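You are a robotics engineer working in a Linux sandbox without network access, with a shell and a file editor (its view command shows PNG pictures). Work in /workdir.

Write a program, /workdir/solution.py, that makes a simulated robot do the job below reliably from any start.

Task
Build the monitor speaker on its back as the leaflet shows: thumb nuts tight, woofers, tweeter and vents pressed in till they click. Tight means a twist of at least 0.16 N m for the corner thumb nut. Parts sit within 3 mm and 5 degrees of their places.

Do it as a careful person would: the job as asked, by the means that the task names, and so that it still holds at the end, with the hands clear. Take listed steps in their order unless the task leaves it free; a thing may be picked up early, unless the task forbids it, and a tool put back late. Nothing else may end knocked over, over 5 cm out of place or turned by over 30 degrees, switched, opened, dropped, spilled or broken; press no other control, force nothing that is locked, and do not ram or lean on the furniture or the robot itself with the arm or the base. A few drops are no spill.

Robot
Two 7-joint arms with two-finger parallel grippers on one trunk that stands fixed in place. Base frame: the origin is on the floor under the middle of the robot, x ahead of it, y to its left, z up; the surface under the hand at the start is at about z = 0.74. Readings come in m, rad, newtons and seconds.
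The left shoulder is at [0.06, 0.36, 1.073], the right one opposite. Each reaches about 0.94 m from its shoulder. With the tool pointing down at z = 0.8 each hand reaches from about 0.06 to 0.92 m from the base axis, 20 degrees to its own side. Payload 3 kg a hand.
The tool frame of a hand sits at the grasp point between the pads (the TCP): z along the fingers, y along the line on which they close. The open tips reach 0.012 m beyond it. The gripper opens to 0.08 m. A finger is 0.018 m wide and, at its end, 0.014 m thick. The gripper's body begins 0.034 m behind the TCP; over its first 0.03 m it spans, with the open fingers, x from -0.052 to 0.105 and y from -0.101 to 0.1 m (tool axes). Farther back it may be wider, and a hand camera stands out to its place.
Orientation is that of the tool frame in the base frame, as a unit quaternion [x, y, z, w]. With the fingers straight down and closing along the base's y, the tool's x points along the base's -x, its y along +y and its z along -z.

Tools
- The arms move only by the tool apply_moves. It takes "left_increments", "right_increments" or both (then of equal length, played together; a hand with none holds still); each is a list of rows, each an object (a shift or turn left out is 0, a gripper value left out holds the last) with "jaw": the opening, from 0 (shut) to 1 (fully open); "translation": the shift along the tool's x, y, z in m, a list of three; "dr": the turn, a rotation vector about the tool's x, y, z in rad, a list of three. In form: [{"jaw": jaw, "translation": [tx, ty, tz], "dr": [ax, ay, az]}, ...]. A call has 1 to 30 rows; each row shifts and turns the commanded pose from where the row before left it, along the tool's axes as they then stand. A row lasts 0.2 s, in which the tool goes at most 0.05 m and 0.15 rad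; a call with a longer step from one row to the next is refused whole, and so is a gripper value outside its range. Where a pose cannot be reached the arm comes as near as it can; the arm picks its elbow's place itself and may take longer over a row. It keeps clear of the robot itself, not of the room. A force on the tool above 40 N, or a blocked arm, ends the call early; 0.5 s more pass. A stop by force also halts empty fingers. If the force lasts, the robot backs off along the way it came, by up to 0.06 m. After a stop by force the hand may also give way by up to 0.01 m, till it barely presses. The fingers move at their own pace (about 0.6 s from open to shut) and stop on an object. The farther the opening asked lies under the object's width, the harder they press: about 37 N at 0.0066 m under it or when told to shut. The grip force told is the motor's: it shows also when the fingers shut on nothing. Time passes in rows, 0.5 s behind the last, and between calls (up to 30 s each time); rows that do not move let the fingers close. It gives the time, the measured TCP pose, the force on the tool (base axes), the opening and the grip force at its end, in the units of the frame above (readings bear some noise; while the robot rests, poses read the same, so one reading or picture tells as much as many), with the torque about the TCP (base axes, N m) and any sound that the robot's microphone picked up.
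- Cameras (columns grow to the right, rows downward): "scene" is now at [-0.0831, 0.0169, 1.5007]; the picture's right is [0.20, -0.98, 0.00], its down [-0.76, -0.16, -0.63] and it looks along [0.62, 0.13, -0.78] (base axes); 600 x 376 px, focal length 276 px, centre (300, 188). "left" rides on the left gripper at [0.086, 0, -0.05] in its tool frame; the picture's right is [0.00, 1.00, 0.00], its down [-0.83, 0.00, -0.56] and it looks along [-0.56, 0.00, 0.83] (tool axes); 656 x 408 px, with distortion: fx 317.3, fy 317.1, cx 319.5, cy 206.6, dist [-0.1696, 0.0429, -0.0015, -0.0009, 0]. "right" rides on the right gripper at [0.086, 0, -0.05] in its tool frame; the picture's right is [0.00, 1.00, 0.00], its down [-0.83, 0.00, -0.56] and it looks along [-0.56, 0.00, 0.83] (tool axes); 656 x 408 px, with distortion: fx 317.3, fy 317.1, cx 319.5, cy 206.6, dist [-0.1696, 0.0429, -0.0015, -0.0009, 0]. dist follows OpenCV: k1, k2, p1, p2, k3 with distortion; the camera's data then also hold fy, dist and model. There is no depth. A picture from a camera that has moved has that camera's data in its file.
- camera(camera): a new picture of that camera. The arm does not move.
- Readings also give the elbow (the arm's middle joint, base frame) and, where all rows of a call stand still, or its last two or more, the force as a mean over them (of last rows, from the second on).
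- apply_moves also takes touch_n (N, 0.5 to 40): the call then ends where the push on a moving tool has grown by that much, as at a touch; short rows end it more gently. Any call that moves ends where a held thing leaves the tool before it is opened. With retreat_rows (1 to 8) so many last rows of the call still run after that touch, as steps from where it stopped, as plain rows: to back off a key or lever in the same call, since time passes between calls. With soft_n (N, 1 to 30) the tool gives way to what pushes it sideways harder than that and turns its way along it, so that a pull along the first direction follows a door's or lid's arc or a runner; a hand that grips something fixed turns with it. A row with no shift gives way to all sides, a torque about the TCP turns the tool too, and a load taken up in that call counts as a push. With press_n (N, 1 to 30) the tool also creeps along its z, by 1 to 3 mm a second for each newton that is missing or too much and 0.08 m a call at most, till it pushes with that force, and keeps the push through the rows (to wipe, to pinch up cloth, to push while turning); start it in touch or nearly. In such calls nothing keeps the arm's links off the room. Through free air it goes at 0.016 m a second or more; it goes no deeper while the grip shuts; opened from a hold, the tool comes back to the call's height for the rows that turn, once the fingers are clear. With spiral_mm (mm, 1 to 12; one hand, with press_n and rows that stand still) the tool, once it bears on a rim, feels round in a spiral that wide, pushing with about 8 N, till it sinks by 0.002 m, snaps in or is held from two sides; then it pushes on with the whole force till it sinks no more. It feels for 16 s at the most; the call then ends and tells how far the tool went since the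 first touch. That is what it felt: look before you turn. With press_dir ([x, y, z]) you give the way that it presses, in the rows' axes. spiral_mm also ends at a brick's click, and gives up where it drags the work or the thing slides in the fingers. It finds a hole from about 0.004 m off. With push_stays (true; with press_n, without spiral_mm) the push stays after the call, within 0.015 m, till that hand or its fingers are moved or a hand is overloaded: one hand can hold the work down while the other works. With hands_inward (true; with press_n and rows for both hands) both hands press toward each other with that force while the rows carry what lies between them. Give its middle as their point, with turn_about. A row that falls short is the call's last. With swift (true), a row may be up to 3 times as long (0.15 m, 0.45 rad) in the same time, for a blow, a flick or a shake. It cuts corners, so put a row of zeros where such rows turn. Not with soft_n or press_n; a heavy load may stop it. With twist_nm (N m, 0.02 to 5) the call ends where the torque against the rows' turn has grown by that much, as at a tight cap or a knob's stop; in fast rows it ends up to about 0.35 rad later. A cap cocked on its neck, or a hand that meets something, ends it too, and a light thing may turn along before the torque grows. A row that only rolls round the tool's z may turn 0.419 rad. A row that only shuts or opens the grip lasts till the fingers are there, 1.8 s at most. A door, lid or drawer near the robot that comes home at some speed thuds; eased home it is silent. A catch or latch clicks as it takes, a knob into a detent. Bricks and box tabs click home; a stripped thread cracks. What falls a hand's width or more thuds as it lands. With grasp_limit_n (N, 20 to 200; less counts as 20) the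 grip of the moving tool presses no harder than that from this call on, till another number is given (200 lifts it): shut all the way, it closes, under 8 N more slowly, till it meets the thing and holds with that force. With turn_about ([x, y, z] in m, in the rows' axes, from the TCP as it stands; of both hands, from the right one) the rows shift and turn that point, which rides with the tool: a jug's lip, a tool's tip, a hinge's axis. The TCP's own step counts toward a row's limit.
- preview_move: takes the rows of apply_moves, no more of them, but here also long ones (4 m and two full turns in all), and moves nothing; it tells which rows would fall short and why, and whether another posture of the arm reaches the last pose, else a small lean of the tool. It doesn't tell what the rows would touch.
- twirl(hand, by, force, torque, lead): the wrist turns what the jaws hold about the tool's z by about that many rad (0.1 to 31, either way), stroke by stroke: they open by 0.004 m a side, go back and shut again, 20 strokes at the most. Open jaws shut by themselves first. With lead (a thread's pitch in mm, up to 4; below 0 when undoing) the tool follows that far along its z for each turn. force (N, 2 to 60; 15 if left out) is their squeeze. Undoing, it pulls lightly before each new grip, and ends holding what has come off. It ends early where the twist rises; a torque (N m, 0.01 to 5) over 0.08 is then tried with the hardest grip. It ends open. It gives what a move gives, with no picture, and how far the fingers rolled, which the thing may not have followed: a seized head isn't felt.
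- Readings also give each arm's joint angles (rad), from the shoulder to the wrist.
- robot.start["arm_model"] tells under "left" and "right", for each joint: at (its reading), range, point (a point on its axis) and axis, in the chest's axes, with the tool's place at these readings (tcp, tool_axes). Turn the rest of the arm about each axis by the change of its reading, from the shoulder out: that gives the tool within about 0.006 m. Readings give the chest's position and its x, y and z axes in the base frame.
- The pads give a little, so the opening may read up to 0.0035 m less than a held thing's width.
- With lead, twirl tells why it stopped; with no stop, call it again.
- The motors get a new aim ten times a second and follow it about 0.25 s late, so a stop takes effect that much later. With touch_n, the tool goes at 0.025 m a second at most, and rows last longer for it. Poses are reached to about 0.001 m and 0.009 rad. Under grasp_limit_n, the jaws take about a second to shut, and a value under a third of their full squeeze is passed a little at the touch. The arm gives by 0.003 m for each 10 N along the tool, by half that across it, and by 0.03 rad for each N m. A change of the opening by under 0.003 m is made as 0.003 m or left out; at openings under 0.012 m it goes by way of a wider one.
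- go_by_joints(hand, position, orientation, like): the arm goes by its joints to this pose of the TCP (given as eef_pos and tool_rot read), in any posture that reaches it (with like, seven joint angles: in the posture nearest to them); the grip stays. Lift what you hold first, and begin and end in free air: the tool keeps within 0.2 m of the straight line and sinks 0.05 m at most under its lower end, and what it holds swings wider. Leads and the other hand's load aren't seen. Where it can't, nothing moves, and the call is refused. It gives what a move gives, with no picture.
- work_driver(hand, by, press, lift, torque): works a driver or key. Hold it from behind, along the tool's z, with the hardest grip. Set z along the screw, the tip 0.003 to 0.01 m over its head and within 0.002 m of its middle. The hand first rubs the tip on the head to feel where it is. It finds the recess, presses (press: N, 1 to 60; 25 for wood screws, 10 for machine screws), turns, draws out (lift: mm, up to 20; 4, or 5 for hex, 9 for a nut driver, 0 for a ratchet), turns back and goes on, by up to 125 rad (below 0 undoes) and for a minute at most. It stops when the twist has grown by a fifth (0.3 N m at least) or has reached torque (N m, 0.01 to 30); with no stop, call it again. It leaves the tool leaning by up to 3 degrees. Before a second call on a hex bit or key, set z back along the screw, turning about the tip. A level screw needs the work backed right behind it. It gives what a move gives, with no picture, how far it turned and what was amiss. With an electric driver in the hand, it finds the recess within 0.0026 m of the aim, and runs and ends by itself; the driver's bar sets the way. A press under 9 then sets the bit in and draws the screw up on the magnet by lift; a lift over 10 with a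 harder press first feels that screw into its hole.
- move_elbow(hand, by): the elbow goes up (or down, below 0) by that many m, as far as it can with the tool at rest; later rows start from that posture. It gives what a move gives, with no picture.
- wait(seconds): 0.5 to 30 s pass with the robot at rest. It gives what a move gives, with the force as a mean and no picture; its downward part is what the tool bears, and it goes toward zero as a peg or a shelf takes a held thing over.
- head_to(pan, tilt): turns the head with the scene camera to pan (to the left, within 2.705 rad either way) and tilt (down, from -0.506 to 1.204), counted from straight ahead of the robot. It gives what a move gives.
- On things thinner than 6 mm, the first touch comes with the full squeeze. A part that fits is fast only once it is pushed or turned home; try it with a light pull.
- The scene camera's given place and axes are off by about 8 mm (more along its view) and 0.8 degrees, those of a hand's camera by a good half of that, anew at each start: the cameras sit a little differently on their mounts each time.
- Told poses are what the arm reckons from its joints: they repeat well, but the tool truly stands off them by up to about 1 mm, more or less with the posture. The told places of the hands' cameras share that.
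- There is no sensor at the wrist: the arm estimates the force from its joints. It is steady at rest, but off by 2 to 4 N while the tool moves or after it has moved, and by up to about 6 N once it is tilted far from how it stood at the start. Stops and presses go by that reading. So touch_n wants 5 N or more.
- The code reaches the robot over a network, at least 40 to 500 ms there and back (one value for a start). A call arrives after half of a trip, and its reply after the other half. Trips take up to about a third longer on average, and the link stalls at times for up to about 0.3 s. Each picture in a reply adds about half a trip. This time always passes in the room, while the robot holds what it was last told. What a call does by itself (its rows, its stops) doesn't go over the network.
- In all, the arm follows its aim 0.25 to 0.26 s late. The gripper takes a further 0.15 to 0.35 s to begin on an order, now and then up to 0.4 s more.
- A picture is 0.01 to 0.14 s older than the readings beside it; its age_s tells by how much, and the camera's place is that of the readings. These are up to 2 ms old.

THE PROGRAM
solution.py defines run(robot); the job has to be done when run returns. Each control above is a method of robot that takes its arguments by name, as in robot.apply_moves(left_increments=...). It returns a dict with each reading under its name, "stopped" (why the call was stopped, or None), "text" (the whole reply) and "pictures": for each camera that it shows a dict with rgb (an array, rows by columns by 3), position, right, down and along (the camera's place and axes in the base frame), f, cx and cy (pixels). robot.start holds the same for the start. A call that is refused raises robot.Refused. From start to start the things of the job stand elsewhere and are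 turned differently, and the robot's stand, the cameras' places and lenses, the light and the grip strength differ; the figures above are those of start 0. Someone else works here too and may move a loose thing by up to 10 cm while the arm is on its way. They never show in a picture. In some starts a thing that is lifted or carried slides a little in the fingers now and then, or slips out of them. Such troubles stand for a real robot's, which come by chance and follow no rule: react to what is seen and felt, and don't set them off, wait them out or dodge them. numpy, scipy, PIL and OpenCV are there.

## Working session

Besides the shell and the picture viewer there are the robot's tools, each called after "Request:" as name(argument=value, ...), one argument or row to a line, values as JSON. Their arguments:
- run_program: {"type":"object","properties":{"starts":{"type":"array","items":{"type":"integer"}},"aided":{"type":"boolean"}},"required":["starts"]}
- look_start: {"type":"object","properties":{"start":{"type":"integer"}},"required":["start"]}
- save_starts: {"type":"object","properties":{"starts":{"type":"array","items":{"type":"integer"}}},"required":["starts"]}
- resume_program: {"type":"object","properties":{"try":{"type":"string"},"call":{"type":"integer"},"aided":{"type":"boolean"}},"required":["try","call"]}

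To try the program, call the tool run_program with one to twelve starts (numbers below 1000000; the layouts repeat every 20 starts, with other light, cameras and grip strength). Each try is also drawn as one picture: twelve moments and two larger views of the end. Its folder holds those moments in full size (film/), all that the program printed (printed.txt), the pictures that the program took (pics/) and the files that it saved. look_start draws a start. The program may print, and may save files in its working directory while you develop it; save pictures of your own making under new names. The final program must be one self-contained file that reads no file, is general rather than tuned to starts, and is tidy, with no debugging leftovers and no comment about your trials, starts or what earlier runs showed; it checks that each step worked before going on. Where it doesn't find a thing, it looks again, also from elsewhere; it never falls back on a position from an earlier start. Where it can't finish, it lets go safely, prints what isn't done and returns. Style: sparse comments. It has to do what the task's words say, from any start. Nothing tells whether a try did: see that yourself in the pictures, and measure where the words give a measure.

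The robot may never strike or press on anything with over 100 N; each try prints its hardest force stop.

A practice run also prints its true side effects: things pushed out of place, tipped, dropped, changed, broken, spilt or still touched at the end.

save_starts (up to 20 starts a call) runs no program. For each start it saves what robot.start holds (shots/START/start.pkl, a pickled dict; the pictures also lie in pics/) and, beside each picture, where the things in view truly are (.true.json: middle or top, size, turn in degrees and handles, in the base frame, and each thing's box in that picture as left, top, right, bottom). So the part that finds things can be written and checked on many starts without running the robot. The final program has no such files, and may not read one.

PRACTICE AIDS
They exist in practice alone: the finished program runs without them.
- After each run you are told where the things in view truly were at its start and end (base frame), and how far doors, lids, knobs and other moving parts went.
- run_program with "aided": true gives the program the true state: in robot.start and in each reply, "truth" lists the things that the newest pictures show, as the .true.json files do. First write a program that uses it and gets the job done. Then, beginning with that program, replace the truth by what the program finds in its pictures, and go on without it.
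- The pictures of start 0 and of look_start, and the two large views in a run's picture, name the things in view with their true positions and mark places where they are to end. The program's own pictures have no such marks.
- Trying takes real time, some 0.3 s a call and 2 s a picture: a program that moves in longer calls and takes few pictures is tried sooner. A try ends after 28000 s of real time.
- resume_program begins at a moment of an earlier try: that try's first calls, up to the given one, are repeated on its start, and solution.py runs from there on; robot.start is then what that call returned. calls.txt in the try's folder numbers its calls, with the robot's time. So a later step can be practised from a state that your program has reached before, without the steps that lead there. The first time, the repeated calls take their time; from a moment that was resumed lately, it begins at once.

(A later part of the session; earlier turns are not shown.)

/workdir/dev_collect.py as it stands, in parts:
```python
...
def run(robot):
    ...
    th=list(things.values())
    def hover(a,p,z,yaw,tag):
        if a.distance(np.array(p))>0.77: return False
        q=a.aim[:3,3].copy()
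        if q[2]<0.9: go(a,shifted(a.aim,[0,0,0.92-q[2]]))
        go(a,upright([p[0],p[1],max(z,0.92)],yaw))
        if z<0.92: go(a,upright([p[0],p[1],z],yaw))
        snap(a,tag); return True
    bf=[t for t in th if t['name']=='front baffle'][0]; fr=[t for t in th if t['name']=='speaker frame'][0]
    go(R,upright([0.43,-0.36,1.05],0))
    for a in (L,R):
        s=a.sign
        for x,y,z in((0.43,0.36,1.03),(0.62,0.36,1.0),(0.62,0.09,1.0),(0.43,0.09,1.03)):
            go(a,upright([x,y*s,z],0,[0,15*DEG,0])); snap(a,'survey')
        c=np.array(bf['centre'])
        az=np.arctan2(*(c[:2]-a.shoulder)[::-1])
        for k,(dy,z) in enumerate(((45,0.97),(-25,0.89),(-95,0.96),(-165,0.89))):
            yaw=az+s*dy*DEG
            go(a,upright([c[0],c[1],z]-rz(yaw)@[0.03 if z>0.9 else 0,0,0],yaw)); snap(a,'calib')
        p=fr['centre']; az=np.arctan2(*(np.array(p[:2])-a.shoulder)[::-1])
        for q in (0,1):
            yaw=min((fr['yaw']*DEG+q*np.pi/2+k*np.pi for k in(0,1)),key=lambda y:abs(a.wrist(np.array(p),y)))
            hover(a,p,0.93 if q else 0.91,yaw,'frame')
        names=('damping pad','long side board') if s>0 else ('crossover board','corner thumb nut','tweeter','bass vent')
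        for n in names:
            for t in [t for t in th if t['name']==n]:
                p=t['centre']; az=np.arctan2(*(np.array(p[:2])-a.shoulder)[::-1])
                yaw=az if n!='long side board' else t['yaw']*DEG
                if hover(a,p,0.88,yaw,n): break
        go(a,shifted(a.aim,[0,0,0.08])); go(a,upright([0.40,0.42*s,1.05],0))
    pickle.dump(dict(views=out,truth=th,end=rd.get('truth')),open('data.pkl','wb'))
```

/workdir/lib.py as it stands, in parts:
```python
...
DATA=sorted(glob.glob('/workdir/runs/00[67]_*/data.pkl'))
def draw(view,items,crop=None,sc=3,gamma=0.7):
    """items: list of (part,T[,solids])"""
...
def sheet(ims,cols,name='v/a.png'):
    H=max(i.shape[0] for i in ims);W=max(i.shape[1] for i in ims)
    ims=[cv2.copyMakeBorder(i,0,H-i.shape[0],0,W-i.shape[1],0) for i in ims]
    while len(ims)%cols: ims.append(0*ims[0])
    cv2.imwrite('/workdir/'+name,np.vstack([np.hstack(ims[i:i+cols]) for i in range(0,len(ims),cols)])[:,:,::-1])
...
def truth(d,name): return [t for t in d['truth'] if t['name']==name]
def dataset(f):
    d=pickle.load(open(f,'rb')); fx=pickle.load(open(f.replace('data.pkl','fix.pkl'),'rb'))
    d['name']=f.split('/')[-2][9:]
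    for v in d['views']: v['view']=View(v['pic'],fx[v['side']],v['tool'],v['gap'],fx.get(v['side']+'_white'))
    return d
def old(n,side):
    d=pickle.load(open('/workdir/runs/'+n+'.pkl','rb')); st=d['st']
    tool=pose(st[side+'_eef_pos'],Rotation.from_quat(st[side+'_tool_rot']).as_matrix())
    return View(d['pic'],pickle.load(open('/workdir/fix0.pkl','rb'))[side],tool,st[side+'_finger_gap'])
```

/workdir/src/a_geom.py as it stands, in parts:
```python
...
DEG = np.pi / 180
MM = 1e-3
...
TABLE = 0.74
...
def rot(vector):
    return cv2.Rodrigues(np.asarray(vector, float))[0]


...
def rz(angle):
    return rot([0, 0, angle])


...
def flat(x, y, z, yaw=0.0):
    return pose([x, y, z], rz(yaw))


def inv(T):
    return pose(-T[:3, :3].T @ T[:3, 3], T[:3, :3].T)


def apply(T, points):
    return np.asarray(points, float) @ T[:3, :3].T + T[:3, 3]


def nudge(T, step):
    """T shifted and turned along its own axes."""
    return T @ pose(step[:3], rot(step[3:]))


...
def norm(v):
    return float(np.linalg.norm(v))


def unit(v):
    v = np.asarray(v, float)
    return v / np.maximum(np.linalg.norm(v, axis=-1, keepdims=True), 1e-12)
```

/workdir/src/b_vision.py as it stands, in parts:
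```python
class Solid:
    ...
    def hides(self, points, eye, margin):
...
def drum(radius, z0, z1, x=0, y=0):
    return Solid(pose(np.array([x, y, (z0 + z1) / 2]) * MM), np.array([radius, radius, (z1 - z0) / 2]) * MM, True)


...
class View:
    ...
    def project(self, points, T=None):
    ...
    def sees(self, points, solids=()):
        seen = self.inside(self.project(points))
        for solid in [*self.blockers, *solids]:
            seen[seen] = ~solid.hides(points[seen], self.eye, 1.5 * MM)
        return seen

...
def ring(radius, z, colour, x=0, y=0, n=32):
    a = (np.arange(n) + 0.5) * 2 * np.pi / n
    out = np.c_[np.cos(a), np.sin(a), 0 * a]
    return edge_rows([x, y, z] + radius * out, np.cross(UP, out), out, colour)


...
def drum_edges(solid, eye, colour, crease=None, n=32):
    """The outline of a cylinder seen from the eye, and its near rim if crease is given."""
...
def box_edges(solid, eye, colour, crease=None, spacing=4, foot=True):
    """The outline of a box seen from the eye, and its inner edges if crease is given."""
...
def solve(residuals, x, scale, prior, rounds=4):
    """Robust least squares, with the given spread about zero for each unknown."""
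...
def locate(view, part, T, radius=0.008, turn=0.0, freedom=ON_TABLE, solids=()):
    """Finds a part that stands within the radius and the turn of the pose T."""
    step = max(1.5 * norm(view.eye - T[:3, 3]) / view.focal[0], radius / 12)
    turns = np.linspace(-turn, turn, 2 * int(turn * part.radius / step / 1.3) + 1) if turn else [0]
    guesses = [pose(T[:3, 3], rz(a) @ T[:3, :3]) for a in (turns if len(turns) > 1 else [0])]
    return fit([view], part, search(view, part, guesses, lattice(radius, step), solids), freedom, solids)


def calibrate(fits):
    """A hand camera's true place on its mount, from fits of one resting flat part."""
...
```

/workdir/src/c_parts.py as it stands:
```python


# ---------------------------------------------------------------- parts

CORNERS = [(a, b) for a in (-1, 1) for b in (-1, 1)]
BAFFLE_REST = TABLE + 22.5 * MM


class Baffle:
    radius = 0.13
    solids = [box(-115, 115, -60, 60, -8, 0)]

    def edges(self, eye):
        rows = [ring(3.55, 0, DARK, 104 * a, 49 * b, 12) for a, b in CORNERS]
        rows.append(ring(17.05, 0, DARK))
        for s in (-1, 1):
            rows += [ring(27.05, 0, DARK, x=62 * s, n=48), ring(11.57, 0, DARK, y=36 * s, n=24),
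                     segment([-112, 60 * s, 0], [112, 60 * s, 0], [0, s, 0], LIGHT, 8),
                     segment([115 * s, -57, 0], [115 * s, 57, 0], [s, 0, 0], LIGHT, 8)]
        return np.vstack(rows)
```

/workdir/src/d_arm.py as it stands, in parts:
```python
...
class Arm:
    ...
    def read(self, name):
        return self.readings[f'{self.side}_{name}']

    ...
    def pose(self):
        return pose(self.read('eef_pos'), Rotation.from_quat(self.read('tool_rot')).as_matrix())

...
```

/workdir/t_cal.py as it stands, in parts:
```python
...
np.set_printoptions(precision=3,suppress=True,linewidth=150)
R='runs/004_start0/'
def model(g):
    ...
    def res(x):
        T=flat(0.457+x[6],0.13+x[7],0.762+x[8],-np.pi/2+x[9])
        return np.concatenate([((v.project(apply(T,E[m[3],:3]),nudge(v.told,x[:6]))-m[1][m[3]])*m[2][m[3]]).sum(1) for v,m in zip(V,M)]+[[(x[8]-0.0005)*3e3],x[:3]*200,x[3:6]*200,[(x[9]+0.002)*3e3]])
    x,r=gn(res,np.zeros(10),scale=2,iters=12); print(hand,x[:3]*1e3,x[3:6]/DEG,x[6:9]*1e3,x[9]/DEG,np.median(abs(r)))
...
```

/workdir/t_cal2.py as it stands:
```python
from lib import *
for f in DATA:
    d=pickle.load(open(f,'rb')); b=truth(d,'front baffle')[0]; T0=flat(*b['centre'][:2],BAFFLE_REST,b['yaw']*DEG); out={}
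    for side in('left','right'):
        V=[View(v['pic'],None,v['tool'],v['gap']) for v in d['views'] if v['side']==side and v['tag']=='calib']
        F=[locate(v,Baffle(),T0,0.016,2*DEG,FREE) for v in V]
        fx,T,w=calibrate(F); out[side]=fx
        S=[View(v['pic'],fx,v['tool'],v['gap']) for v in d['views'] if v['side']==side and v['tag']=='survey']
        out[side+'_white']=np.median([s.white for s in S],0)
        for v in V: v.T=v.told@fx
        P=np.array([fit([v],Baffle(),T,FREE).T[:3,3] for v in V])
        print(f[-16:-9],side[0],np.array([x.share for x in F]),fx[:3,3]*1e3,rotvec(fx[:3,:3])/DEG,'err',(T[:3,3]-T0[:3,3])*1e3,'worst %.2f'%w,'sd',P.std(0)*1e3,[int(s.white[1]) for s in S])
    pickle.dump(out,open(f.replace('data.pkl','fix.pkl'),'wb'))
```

```bash
cd /workdir; python3 - <<'E'
s=open('t_cal2.py').read()
s=s.replace("fx,T,w=calibrate(F); out[side]=fx","""fx,T,w=calibrate([x for x in F if x.share>0.75])
        for v in V: v.T=v.told@fx
        F=[locate(v,Baffle(),T,0.004,0,FREE) for v in V]
        fx,T,w=calibrate(F); out[side]=fx""")
open('t_cal2.py','w').write(s)
E
python3 t_cal2.py | awk '{print $1,$2,$(NF-9),$(NF-8),$(NF-7)}' | tr '\n' ';' | cut -c1-900; cat > pfit.py <<'E'
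from lib import *
from scipy.spatial import cKDTree
def pfit(make,P,free,groups,freedom=(5,5,0,0,0,5),iters=4,reaches=(4,3,2,1.5),solids=lambda g:()):
    """groups: list of [views,T]"""
    P=dict(P)
    for it,reach in zip(range(iters),reaches):
        part=make(**P); M=[]
        for g in groups:
            f=fit(g[0],part,g[1],freedom,reaches=(reach,reach),solids=solids(g)); g[1]=f.T; M.append(f.marks)
        fr=np.array(freedom)*np.repeat([MM,DEG],3); basis=np.eye(6)[fr>0]; k=len(basis); n=len(free)
        def resg(part,gi,x):
            T=nudge(groups[gi][1],x@basis); out=[np.zeros(0)]
            for v,p,q,nn in M[gi]:
                if not len(q): continue
                e=part.edges(apply(inv(groups[gi][1]),v.eye))
                j=cKDTree(np.c_[e[:,:3]]).query(p)[1]
                e=e[j]; uv=v.project(apply(T,e[:,:3])); t=unit(v.project(apply(T,e[:,:3]+1e-4*e[:,3:6]))-uv); N=t[:,::-1]*[1,-1]
                N*=np.sign((N*nn).sum(1))[:,None]
                out.append(((uv-q)*N).sum(1))
            return np.concatenate(out)
        r0=[resg(part,gi,np.zeros(k)) for gi in range(len(groups))]; r=np.concatenate(r0); J=np.zeros((len(r),n+k*len(groups)))
        for i,name in enumerate(free):
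            p2=make(**{**P,name:P[name]+0.01}); d=np.concatenate([resg(p2,gi,np.zeros(k)) for gi in range(len(groups))])-r
            d[abs(d)>0.2]=0; J[:,i]=d/0.01
        o=0
        for gi in range(len(groups)):
            for j in range(k): J[o:o+len(r0[gi]),n+gi*k+j]=(resg(part,gi,np.eye(k)[j]*1e-5)-r0[gi])/1e-2
            o+=len(r0[gi])
        x=np.zeros(J.shape[1])
        for _ in range(5):
            w=1/((0.25*reach)**2+(r+J@x)**2); x=-np.linalg.solve(J.T@(J*w[:,None])+np.eye(len(x))*0.05,J.T@(w*r))
        for i,name in enumerate(free): P[name]+=x[i]
        for gi,g in enumerate(groups): g[1]=nudge(g[1],x[n+gi*k:n+gi*k+k]*1e-3@basis)
    print({k:round(P[k],2) for k in free},'med',np.median(abs(r+J@x)).round(3))
    return P
def tpose(t,z=TABLE): return flat(*t['centre'][:2],z,t['yaw']*DEG)
E
cat > t_p1.py <<'E'
from pfit import *
GREEN=np.array([1,-0.4,0.3]); YELLOW=np.array([-0.8,-0.2,0.3])
class X:
    radius=.045
    def __init__(s,**k):
        s.__dict__.update(k); s.solids=[box(-s.a,s.a,-s.b,s.b,0,s.t),drum(s.cr-2,0,s.ch),drum(s.cr,s.ch-2,s.ch),drum(s.kr,0,s.kh,-s.kx,s.ky),drum(s.kr,0,s.kh,s.kx,-s.ky)]
    def edges(s,eye):
        top=ring(s.cr,s.ch,np.array([-0.5,1,0]))
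        return np.vstack([box_edges(s.solids[0],eye,GREEN,spacing=3),top[top[:,6:8]@eye[:2]<0]]+[ring(s.hr,s.t,-GREEN,q*s.hx,q*s.hy,12) for q in(-1,1)]+[drum_edges(d,eye,YELLOW,n=12) for d in s.solids[3:]])
DS=[dataset(f) for f in DATA]
G=[]
for d in DS:
    V=[v['view'] for v in d['views'] if v['tag']=='crossover board']
    if V:
        T=tpose(truth(d,'crossover board')[0]); V+=[v['view'] for v in d['views'] if v['tag']=='survey' and v['side']=='right' and v['view'].sees(T[None,:3,3])[0]]; G.append([V,T])
G.append([[old('004_start0/pr0','right'),old('003_start0/c0','right')],flat(.411,-.139,TABLE,-np.pi/2)])
P=dict(a=25,b=36,t=1.6,cr=11.5,ch=21,kr=4.8,kh=12,kx=14,ky=25,hr=3.2,hx=17,hy=28)
P=pfit(X,P,list(P),G)
ims=[draw(g[0][0],[(X(**P),g[1])],200,2) for g in G[-3:]]
class W:
    radius=.03
    def __init__(s,**k): s.__dict__.update(k); s.solids=[drum(s.r,s.h-s.t,s.h)]
    def edges(s,eye): return np.vstack([drum_edges(s.solids[0],eye,DARK,n=48),ring(s.r2,s.h2,np.array([-1,0,.5]),n=48)])
V=[old(n,'right') for n in('004_start0/pr4','004_start0/pr5','004_start0/wside')]
P=dict(r=28,h=36,t=9,r2=20,h2=35)
def tri(v,uv,z):
    from scipy.optimize import least_squares
    return least_squares(lambda x:v.project([x[0],x[1],z])-uv,[.6,0]).x
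p=tri(V[0],[349,245],TABLE+.035); p2=tri(V[2],[297,174],TABLE+.035); print(p,p2)
G=[[V[:2],flat(*p,TABLE)],[V,flat(*p2,TABLE)]]
for g in G: g[1]=locate(g[0][0 if g is G[0] else 1],W(**P),g[1],0.012).T
P=pfit(W,P,list(P),G,(5,5,0,0,0,0),6,(8,6,4,3,2,1.5)); print([g[1][:3,3]*1e3 for g in G])
ims+=[draw(V[0],[(W(**P),G[0][1])],200,2),draw(V[2],[(W(**P),G[1][1])],200,2)]
class Tw:
    radius=.02
    def __init__(s,**k): s.__dict__.update(k); s.solids=[drum(s.r,s.h-s.t,s.h)]
    def edges(s,eye): return drum_edges(s.solids[0],eye,DARK,n=40)
G=[[[old('004_start0/'+n,'left') for n in('fr4','fr0','fr9')],flat(.738,.262,TABLE)]]
for d in DS:
    V=[v['view'] for v in d['views'] if v['tag']=='tweeter']
    if V:
        T=tpose(truth(d,'tweeter')[0]); V+=[v['view'] for v in d['views'] if v['tag']=='survey' and v['side']=='right' and v['view'].sees(T[None,:3,3])[0]]; G.append([V,T])
P=dict(r=18,h=24,t=9); P=pfit(Tw,P,list(P),G,(5,5,0,0,0,0))
ims+=[draw(G[0][0][2],[(Tw(**P),G[0][1])],100,4)]
sheet(ims,3)
E
python3 t_p1.py
```

```text
start22 l worst 0.13 sd;start22 r worst 0.18 sd;start23 l worst 0.23 sd;start23 r worst 0.21 sd;start27 l worst 0.23 sd;start27 r 0.12 sd [0.06;start24 l worst 0.13 sd;start24 r worst 0.17 sd;start25 l 0.17 sd [0.14;start25 r 0.15 sd [0.08;start28 l worst 0.19 sd;start28 r worst 0.12 sd;start29 l 0.16 sd [0.03;start29 r worst 0.25 sd;start30 l worst 0.23 sd;start30 r worst 0.12 sd;start33 l worst 0.17 sd;start33 r worst 0.18 sd;start34 l worst 0.18 sd;start34 r worst 0.21 sd;start36 l worst 0.16 sd;start36 r 0.22 sd [0.08;start39 l worst 0.16 sd;start39 r worst 0.20 sd;
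{'a': np.float64(24.97), 'b': np.float64(35.95), 't': np.float64(1.05), 'cr': np.float64(13.38), 'ch': np.float64(19.88), 'kr': np.float64(4.79), 'kh': np.float64(11.46), 'kx': np.float64(12.97), 'ky': np.float64(25.96), 'hr': np.float64(2.75), 'hx': np.float64(16.93), 'hy': np.float64(27.9)} med 0.327
[ 0.72 -0.05] [ 0.78 -0.17]
{'r': np.float64(28.97), 'h': np.float64(36.53), 't': np.float64(7.31), 'r2': np.float64(20.0), 'h2': np.float64(35.0)} med 0.301
[array([720.6 , -51.66, 740.  ]), array([ 775.78, -165.1 ,  740.  ])]
{'r': np.float64(17.78), 'h': np.float64(22.55), 't': np.float64(6.76)} med 0.293
```

View /workdir/v/a.png

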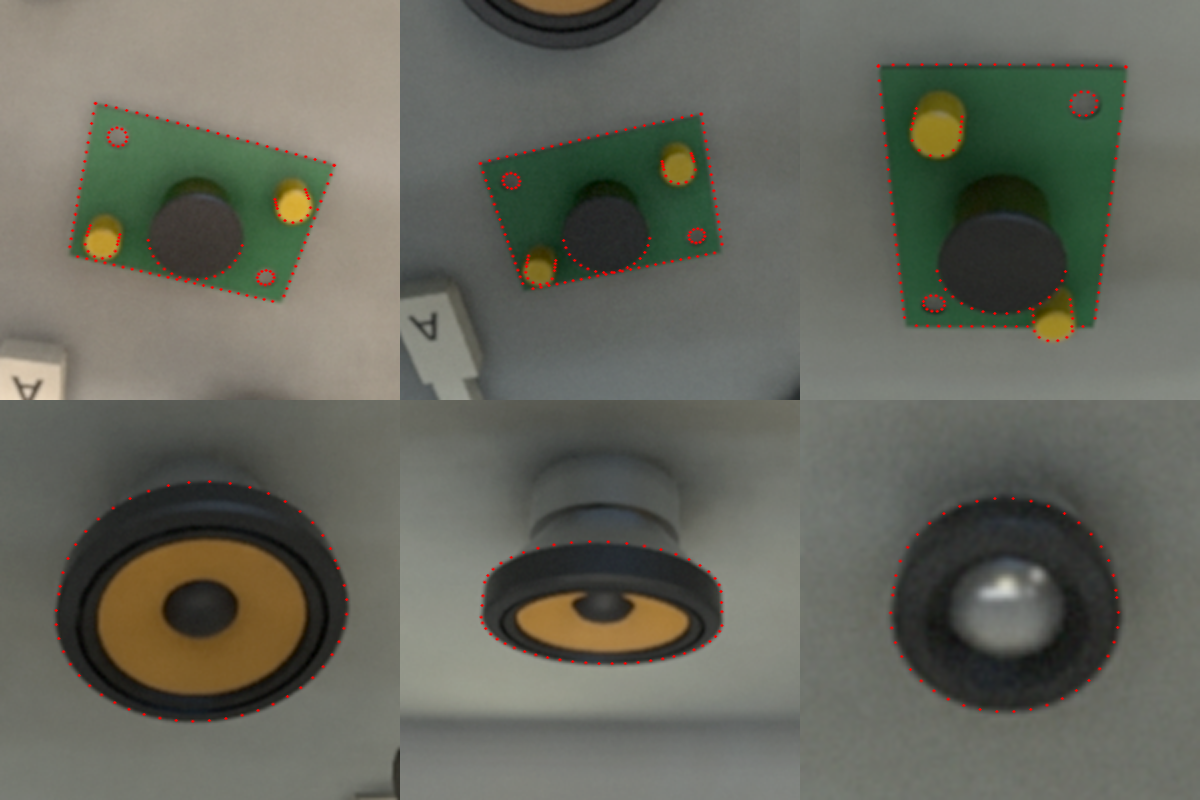

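```bash
cd /workdir; sed -i 's/TABLE + 22.5 \* MM/TABLE + 23 * MM/; s/box(-115, 115, -60, 60, -8, 0)/box(-115, 115, -60, 60, -9, 0)/' src/c_parts.py; python3 t_cal2.py >/dev/null; sed -i 's/(x\[8\]-0.0005)/(x[8]-0.001)/' t_cal.py; python3 t_cal.py >/dev/null
sed -i 's/{k:round(P\[k\],2)/{k:round(float(P[k]),2)/' pfit.py
sed -i 's/r2=20,h2=35)/r2=21,h2=36)/; s/s.solids=\[drum(s.r,s.h-s.t,s.h)\]\n    def edges(s,eye): return np.vstack/XX/' t_p1.py
python3 - <<'E'
s=open('/workdir/t_p1.py').read()
s=s.replace("""def __init__(s,**k): s.__dict__.update(k); s.solids=[drum(s.r,s.h-s.t,s.h)]
    def edges(s,eye): return np.vstack([drum_edges(s.solids[0]""","""def __init__(s,**k): s.__dict__.update(k); s.solids=[]
    def edges(s,eye): return np.vstack([drum_edges(drum(s.r,s.h-s.t,s.h)""")
open('/workdir/t_p1.py','w').write(s)
E
python3 t_p1.py
cat > t_p2.py <<'E'
from pfit import *
DS=[dataset(f) for f in DATA]
def groups(name,z=TABLE,side='right',R=None):
    G=[]
    for d in DS:
        V=[v['view'] for v in d['views'] if v['tag']==name]
        if V:
            t=min(truth(d,name),key=lambda t:norm(np.array(t['centre'][:2])-V[0].tool[:2,3]))
            T=tpose(t,z); V+=[v['view'] for v in d['views'] if v['tag']=='survey' and v['side']==side and v['view'].sees(T[None,:3,3])[0] and norm(v['view'].eye-T[:3,3])<0.42]; G.append([V,T,t])
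    return G
class N:
    radius=.012
    def __init__(s,**k): s.__dict__.update(k); s.solids=[drum(s.r,0,s.h-.5)]
    def edges(s,eye): 
        e=drum_edges(drum(s.r,0,s.h),eye,ANY,ANY,n=32)
        return np.vstack([e[e[:,2]>s.h*MM-1e-5],ring(s.hr,s.h2,DARK,n=16)])
G=groups('corner thumb nut'); P=dict(r=11,h=14,hr=3.2,h2=14); P=pfit(N,P,list(P),G,(5,5,0,0,0,0),reaches=(3,2,2,1.5))
ims=[draw(g[0][0],[(N(**P),g[1])],70,4) for g in G[:10]]
class V:
    radius=.02
    def __init__(s,**k): s.__dict__.update(k); s.solids=[drum(s.r,-19,19-s.t),drum(s.R,19-s.t,19)]
    def edges(s,eye): 
        return np.vstack([drum_edges(drum(s.r,-s.a,s.b-s.t),eye,DARK,n=24)[lambda0(s,eye)],drum_edges(drum(s.R,s.b-s.t,s.b),eye,DARK,n=32)])
def lambda0(s,eye):
    e=drum_edges(drum(s.r,-s.a,s.b-s.t),eye,DARK,n=24); return e[:,2]<(s.b-s.t)*MM-1e-5
class V2(V):
    def edges(s,eye):
        e=V.edges(s,eye); keep=np.ones(len(e),bool)
        for so in s.solids: keep&=~so.hides(e[:,:3]+3*(e[:,:3]-eye),eye,-0.8*MM)
        return e[keep]
G=groups('bass vent'); P=dict(r=8.5,R=12.5,t=8,a=19,b=19)
for g in G:
    g[1]=max((locate(g[0][0],V2(**P),pose(g[2]['centre'],rz(a*DEG)@rot([0,82*DEG,0])),0.002,8*DEG,(5,5,5,5,5,0)) for a in range(0,360,15)),key=lambda f:f.share*f.count).T
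P=pfit(V2,P,['r','R','t','a'],G,(5,5,5,5,5,0))
print([(round(g[1][2,3]*1e3-740,1),round(np.arcsin(g[1][2,2])/DEG,1)) for g in G])
ims+=[draw(g[0][0],[(V2(**P),g[1])],112,2.5) for g in G[:5]]
sheet(ims,5)
E
python3 t_p2.py
```

```text
{'a': 24.94, 'b': 35.95, 't': 1.48, 'cr': 13.39, 'ch': 20.22, 'kr': 4.79, 'kh': 11.78, 'kx': 12.98, 'ky': 25.97, 'hr': 2.72, 'hx': 16.93, 'hy': 27.93} med 0.322
[ 0.72 -0.05] [ 0.78 -0.17]
{'r': 28.98, 'h': 36.98, 't': 7.26, 'r2': 20.63, 'h2': 36.11} med 0.322
[array([720.61, -51.66, 740.  ]), array([ 775.71, -165.08,  740.  ])]
{'r': 17.8, 'h': 22.92, 't': 6.7} med 0.29
{'r': 11.21, 'h': 13.17, 'hr': 3.11, 'h2': 13.74} med 0.342
{'r': 8.17, 'R': 12.08, 't': 7.65, 'a': 18.59} med 0.292
[(np.float64(11.5), np.float64(7.6)), (np.float64(10.6), np.float64(5.9)), (np.float64(10.6), np.float64(7.5)), (np.float64(11.2), np.float64(9.3)), (np.float64(10.0), np.float64(6.7)), (np.float64(11.5), np.float64(6.8)), (np.float64(10.3), np.float64(7.4)), (np.float64(12.0), np.float64(6.4)), (np.float64(10.6), np.float64(6.4)), (np.float64(12.3), np.float64(7.5)), (np.float64(11.2), np.float64(8.9)), (np.float64(11.2), np.float64(8.9))]
```

View /workdir/v/a.png

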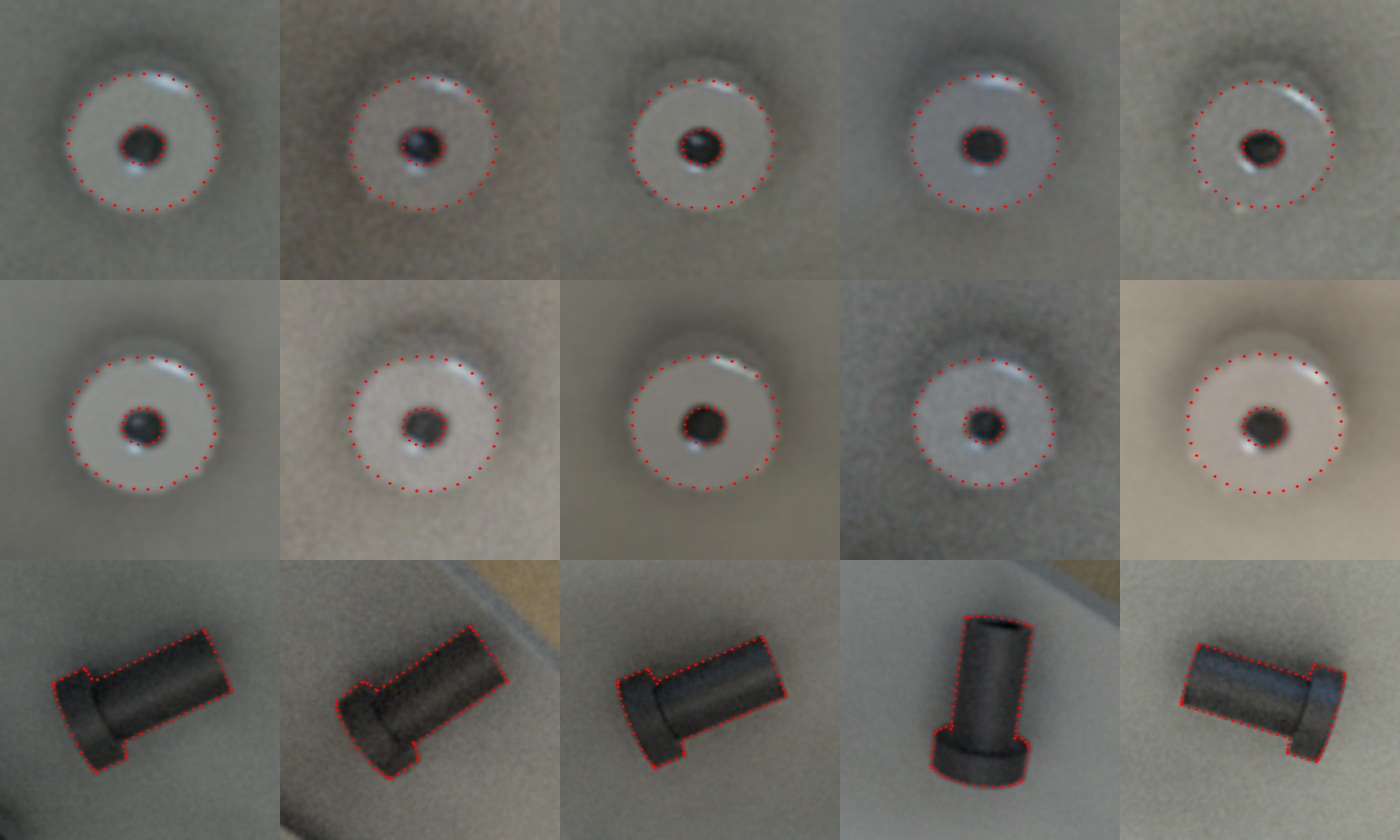

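```bash
cd /workdir
cat > t_p3.py <<'E'
from pfit import *
DS=[dataset(f) for f in DATA]
def groups(name,tag,z=TABLE,side='left'):
    G=[]
    for d in DS:
      for side in ('left','right') if tag=='frame' else ('left',):
        V=[v['view'] for v in d['views'] if v['tag']==tag and v['side']==side]
        if V:
            t=min(truth(d,name),key=lambda t:norm(np.array(t['centre'][:2])-V[0].tool[:2,3]))
            T=tpose(t,z); V+=[v['view'] for v in d['views'] if v['tag']=='survey' and v['side']==side and v['view'].sees(T[None,:3,3])[0] and norm(v['view'].eye-T[:3,3])<0.42]; G.append([V,T,t])
    return G
class F:
    radius=.13
    def __init__(s,**k):
        s.__dict__.update(k); s.base=box(-s.a,s.a,-s.b,s.b,0,s.f)
        s.posts=[p for a,b in CORNERS for p in(box(a*s.x0,a*s.x1,b*s.y0,b*s.y1,s.f,s.h),box(a*s.ix0,a*s.ix1,b*s.iy0,b*s.iy1,s.f,s.h),box(a*s.ix0,a*(s.x0-.5),b*s.ly,b*s.y1,s.f,s.h),box(a*s.lx,a*s.x1,b*s.iy0,b*(s.y0-.5),s.f,s.h))]
        s.studs=[drum(s.sr,s.h,s.sh,104*a,49*b) for a,b in CORNERS]
        s.pins=[drum(s.pr,s.f,s.ph,17*a,28*a) for a in(-1,1)]
        s.ridges=[box(a*63-s.rl,a*63+s.rl,b*s.ry-s.rw,b*s.ry+s.rw,s.f,s.rh) for a,b in CORNERS]+[box(a*63+b*s.rx-s.rw,a*63+b*s.rx+s.rw,-s.rl,s.rl,s.f,s.rh) for a,b in CORNERS]
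        s.solids=s.posts+s.studs
    def edges(s,eye):
        rows=[box_edges(s.base,eye,DARK,spacing=6)]+[box_edges(p,eye,DARK,spacing=8) for p in s.ridges]+[drum_edges(p,eye,LIGHT,n=12) for p in s.pins]+[drum_edges(p,eye,ANY,n=10) for p in s.studs]
        for p in s.posts:
            e=box_edges(p,eye,ANY,ANY,spacing=2); rows.append(e[e[:,2]>s.h*MM-1e-5])
        return np.vstack(rows)
G=groups('speaker frame','frame')[:10]
for g in G: g[1]=locate(g[0][0],F(a=115,b=60,f=12,x0=99,x1=109,y0=44,y1=54,h=82,ix0=94,ix1=100,iy0=39,iy1=45.3,ly=52.5,lx=107.5,sr=3,sh=103,pr=2.5,ph=20,rl=17,ry=31.5,rx=27.5,rw=1.5,rh=15),g[1],0.002,1*DEG).T
P=dict(a=115,b=60,f=12,x0=99,x1=109,y0=44,y1=54,h=82,ix0=94,ix1=100,iy0=39,iy1=45.3,ly=52.5,lx=107.5,sr=3,sh=103,pr=2.5,ph=20,rl=17,ry=31.5,rx=27.5,rw=1.5,rh=15)
P=pfit(F,P,list(P),G,(5,5,0,0,0,5),reaches=(3,2,1.5,1.5))
ims=[draw(G[k][0][j],[(F(**P),G[k][1])],(100,0,560,330),1.5) for k,j in((0,0),(3,1))]
class Bd:
    radius=.1
    def __init__(s,**k): s.__dict__.update(k); s.solids=[]
    def edges(s,eye):
        e=box_edges(box(-s.a,s.a,-s.t,s.t,30,s.h),eye,ANY,ANY,spacing=3); return e[e[:,2]>0.031]
G=groups('long side board','long side board'); P=dict(a=98,t=3,h=78); 
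for g in G: g[1]=locate(g[0][0],Bd(**P),g[1],0.002,1*DEG).T
P=pfit(Bd,P,list(P),G); ims.append(draw(G[0][0][0],[(Bd(**P),G[0][1])],(100,0,560,330),1.5))
class Pd:
    radius=.04
    def __init__(s,**k): s.__dict__.update(k); s.solids=[]
    def edges(s,eye):
        e=box_edges(box(-s.a,s.a,-s.b,s.b,0,s.h),eye,LIGHT,LIGHT,spacing=3); return e[e[:,2]>s.h*MM-1e-5]
G=groups('damping pad','damping pad'); P=dict(a=24,b=28,h=30); P=pfit(Pd,P,list(P),G); ims.append(draw(G[0][0][0],[(Pd(**P),G[0][1])],200,2.4))
sheet(ims,2)
E
time python3 t_p3.py
```

```text
{'a': 114.62, 'b': 59.62, 'f': 13.61, 'x0': 99.47, 'x1': 108.01, 'y0': 44.28, 'y1': 54.77, 'h': 83.04, 'ix0': 94.4, 'ix1': 100.48, 'iy0': 39.24, 'iy1': 45.31, 'ly': 52.92, 'lx': 107.98, 'sr': 2.85, 'sh': 103.79, 'pr': 2.4, 'ph': 21.41, 'rl': 17.71, 'ry': 31.63, 'rx': 27.99, 'rw': 1.95, 'rh': 17.95} med 0.393
{'a': 97.4, 't': 2.75, 'h': 76.45} med 0.405
{'a': 23.86, 'b': 27.76, 'h': 27.48} med 0.269
real	0m49.428s
user	0m50.164s
sys	0m0.758s
```

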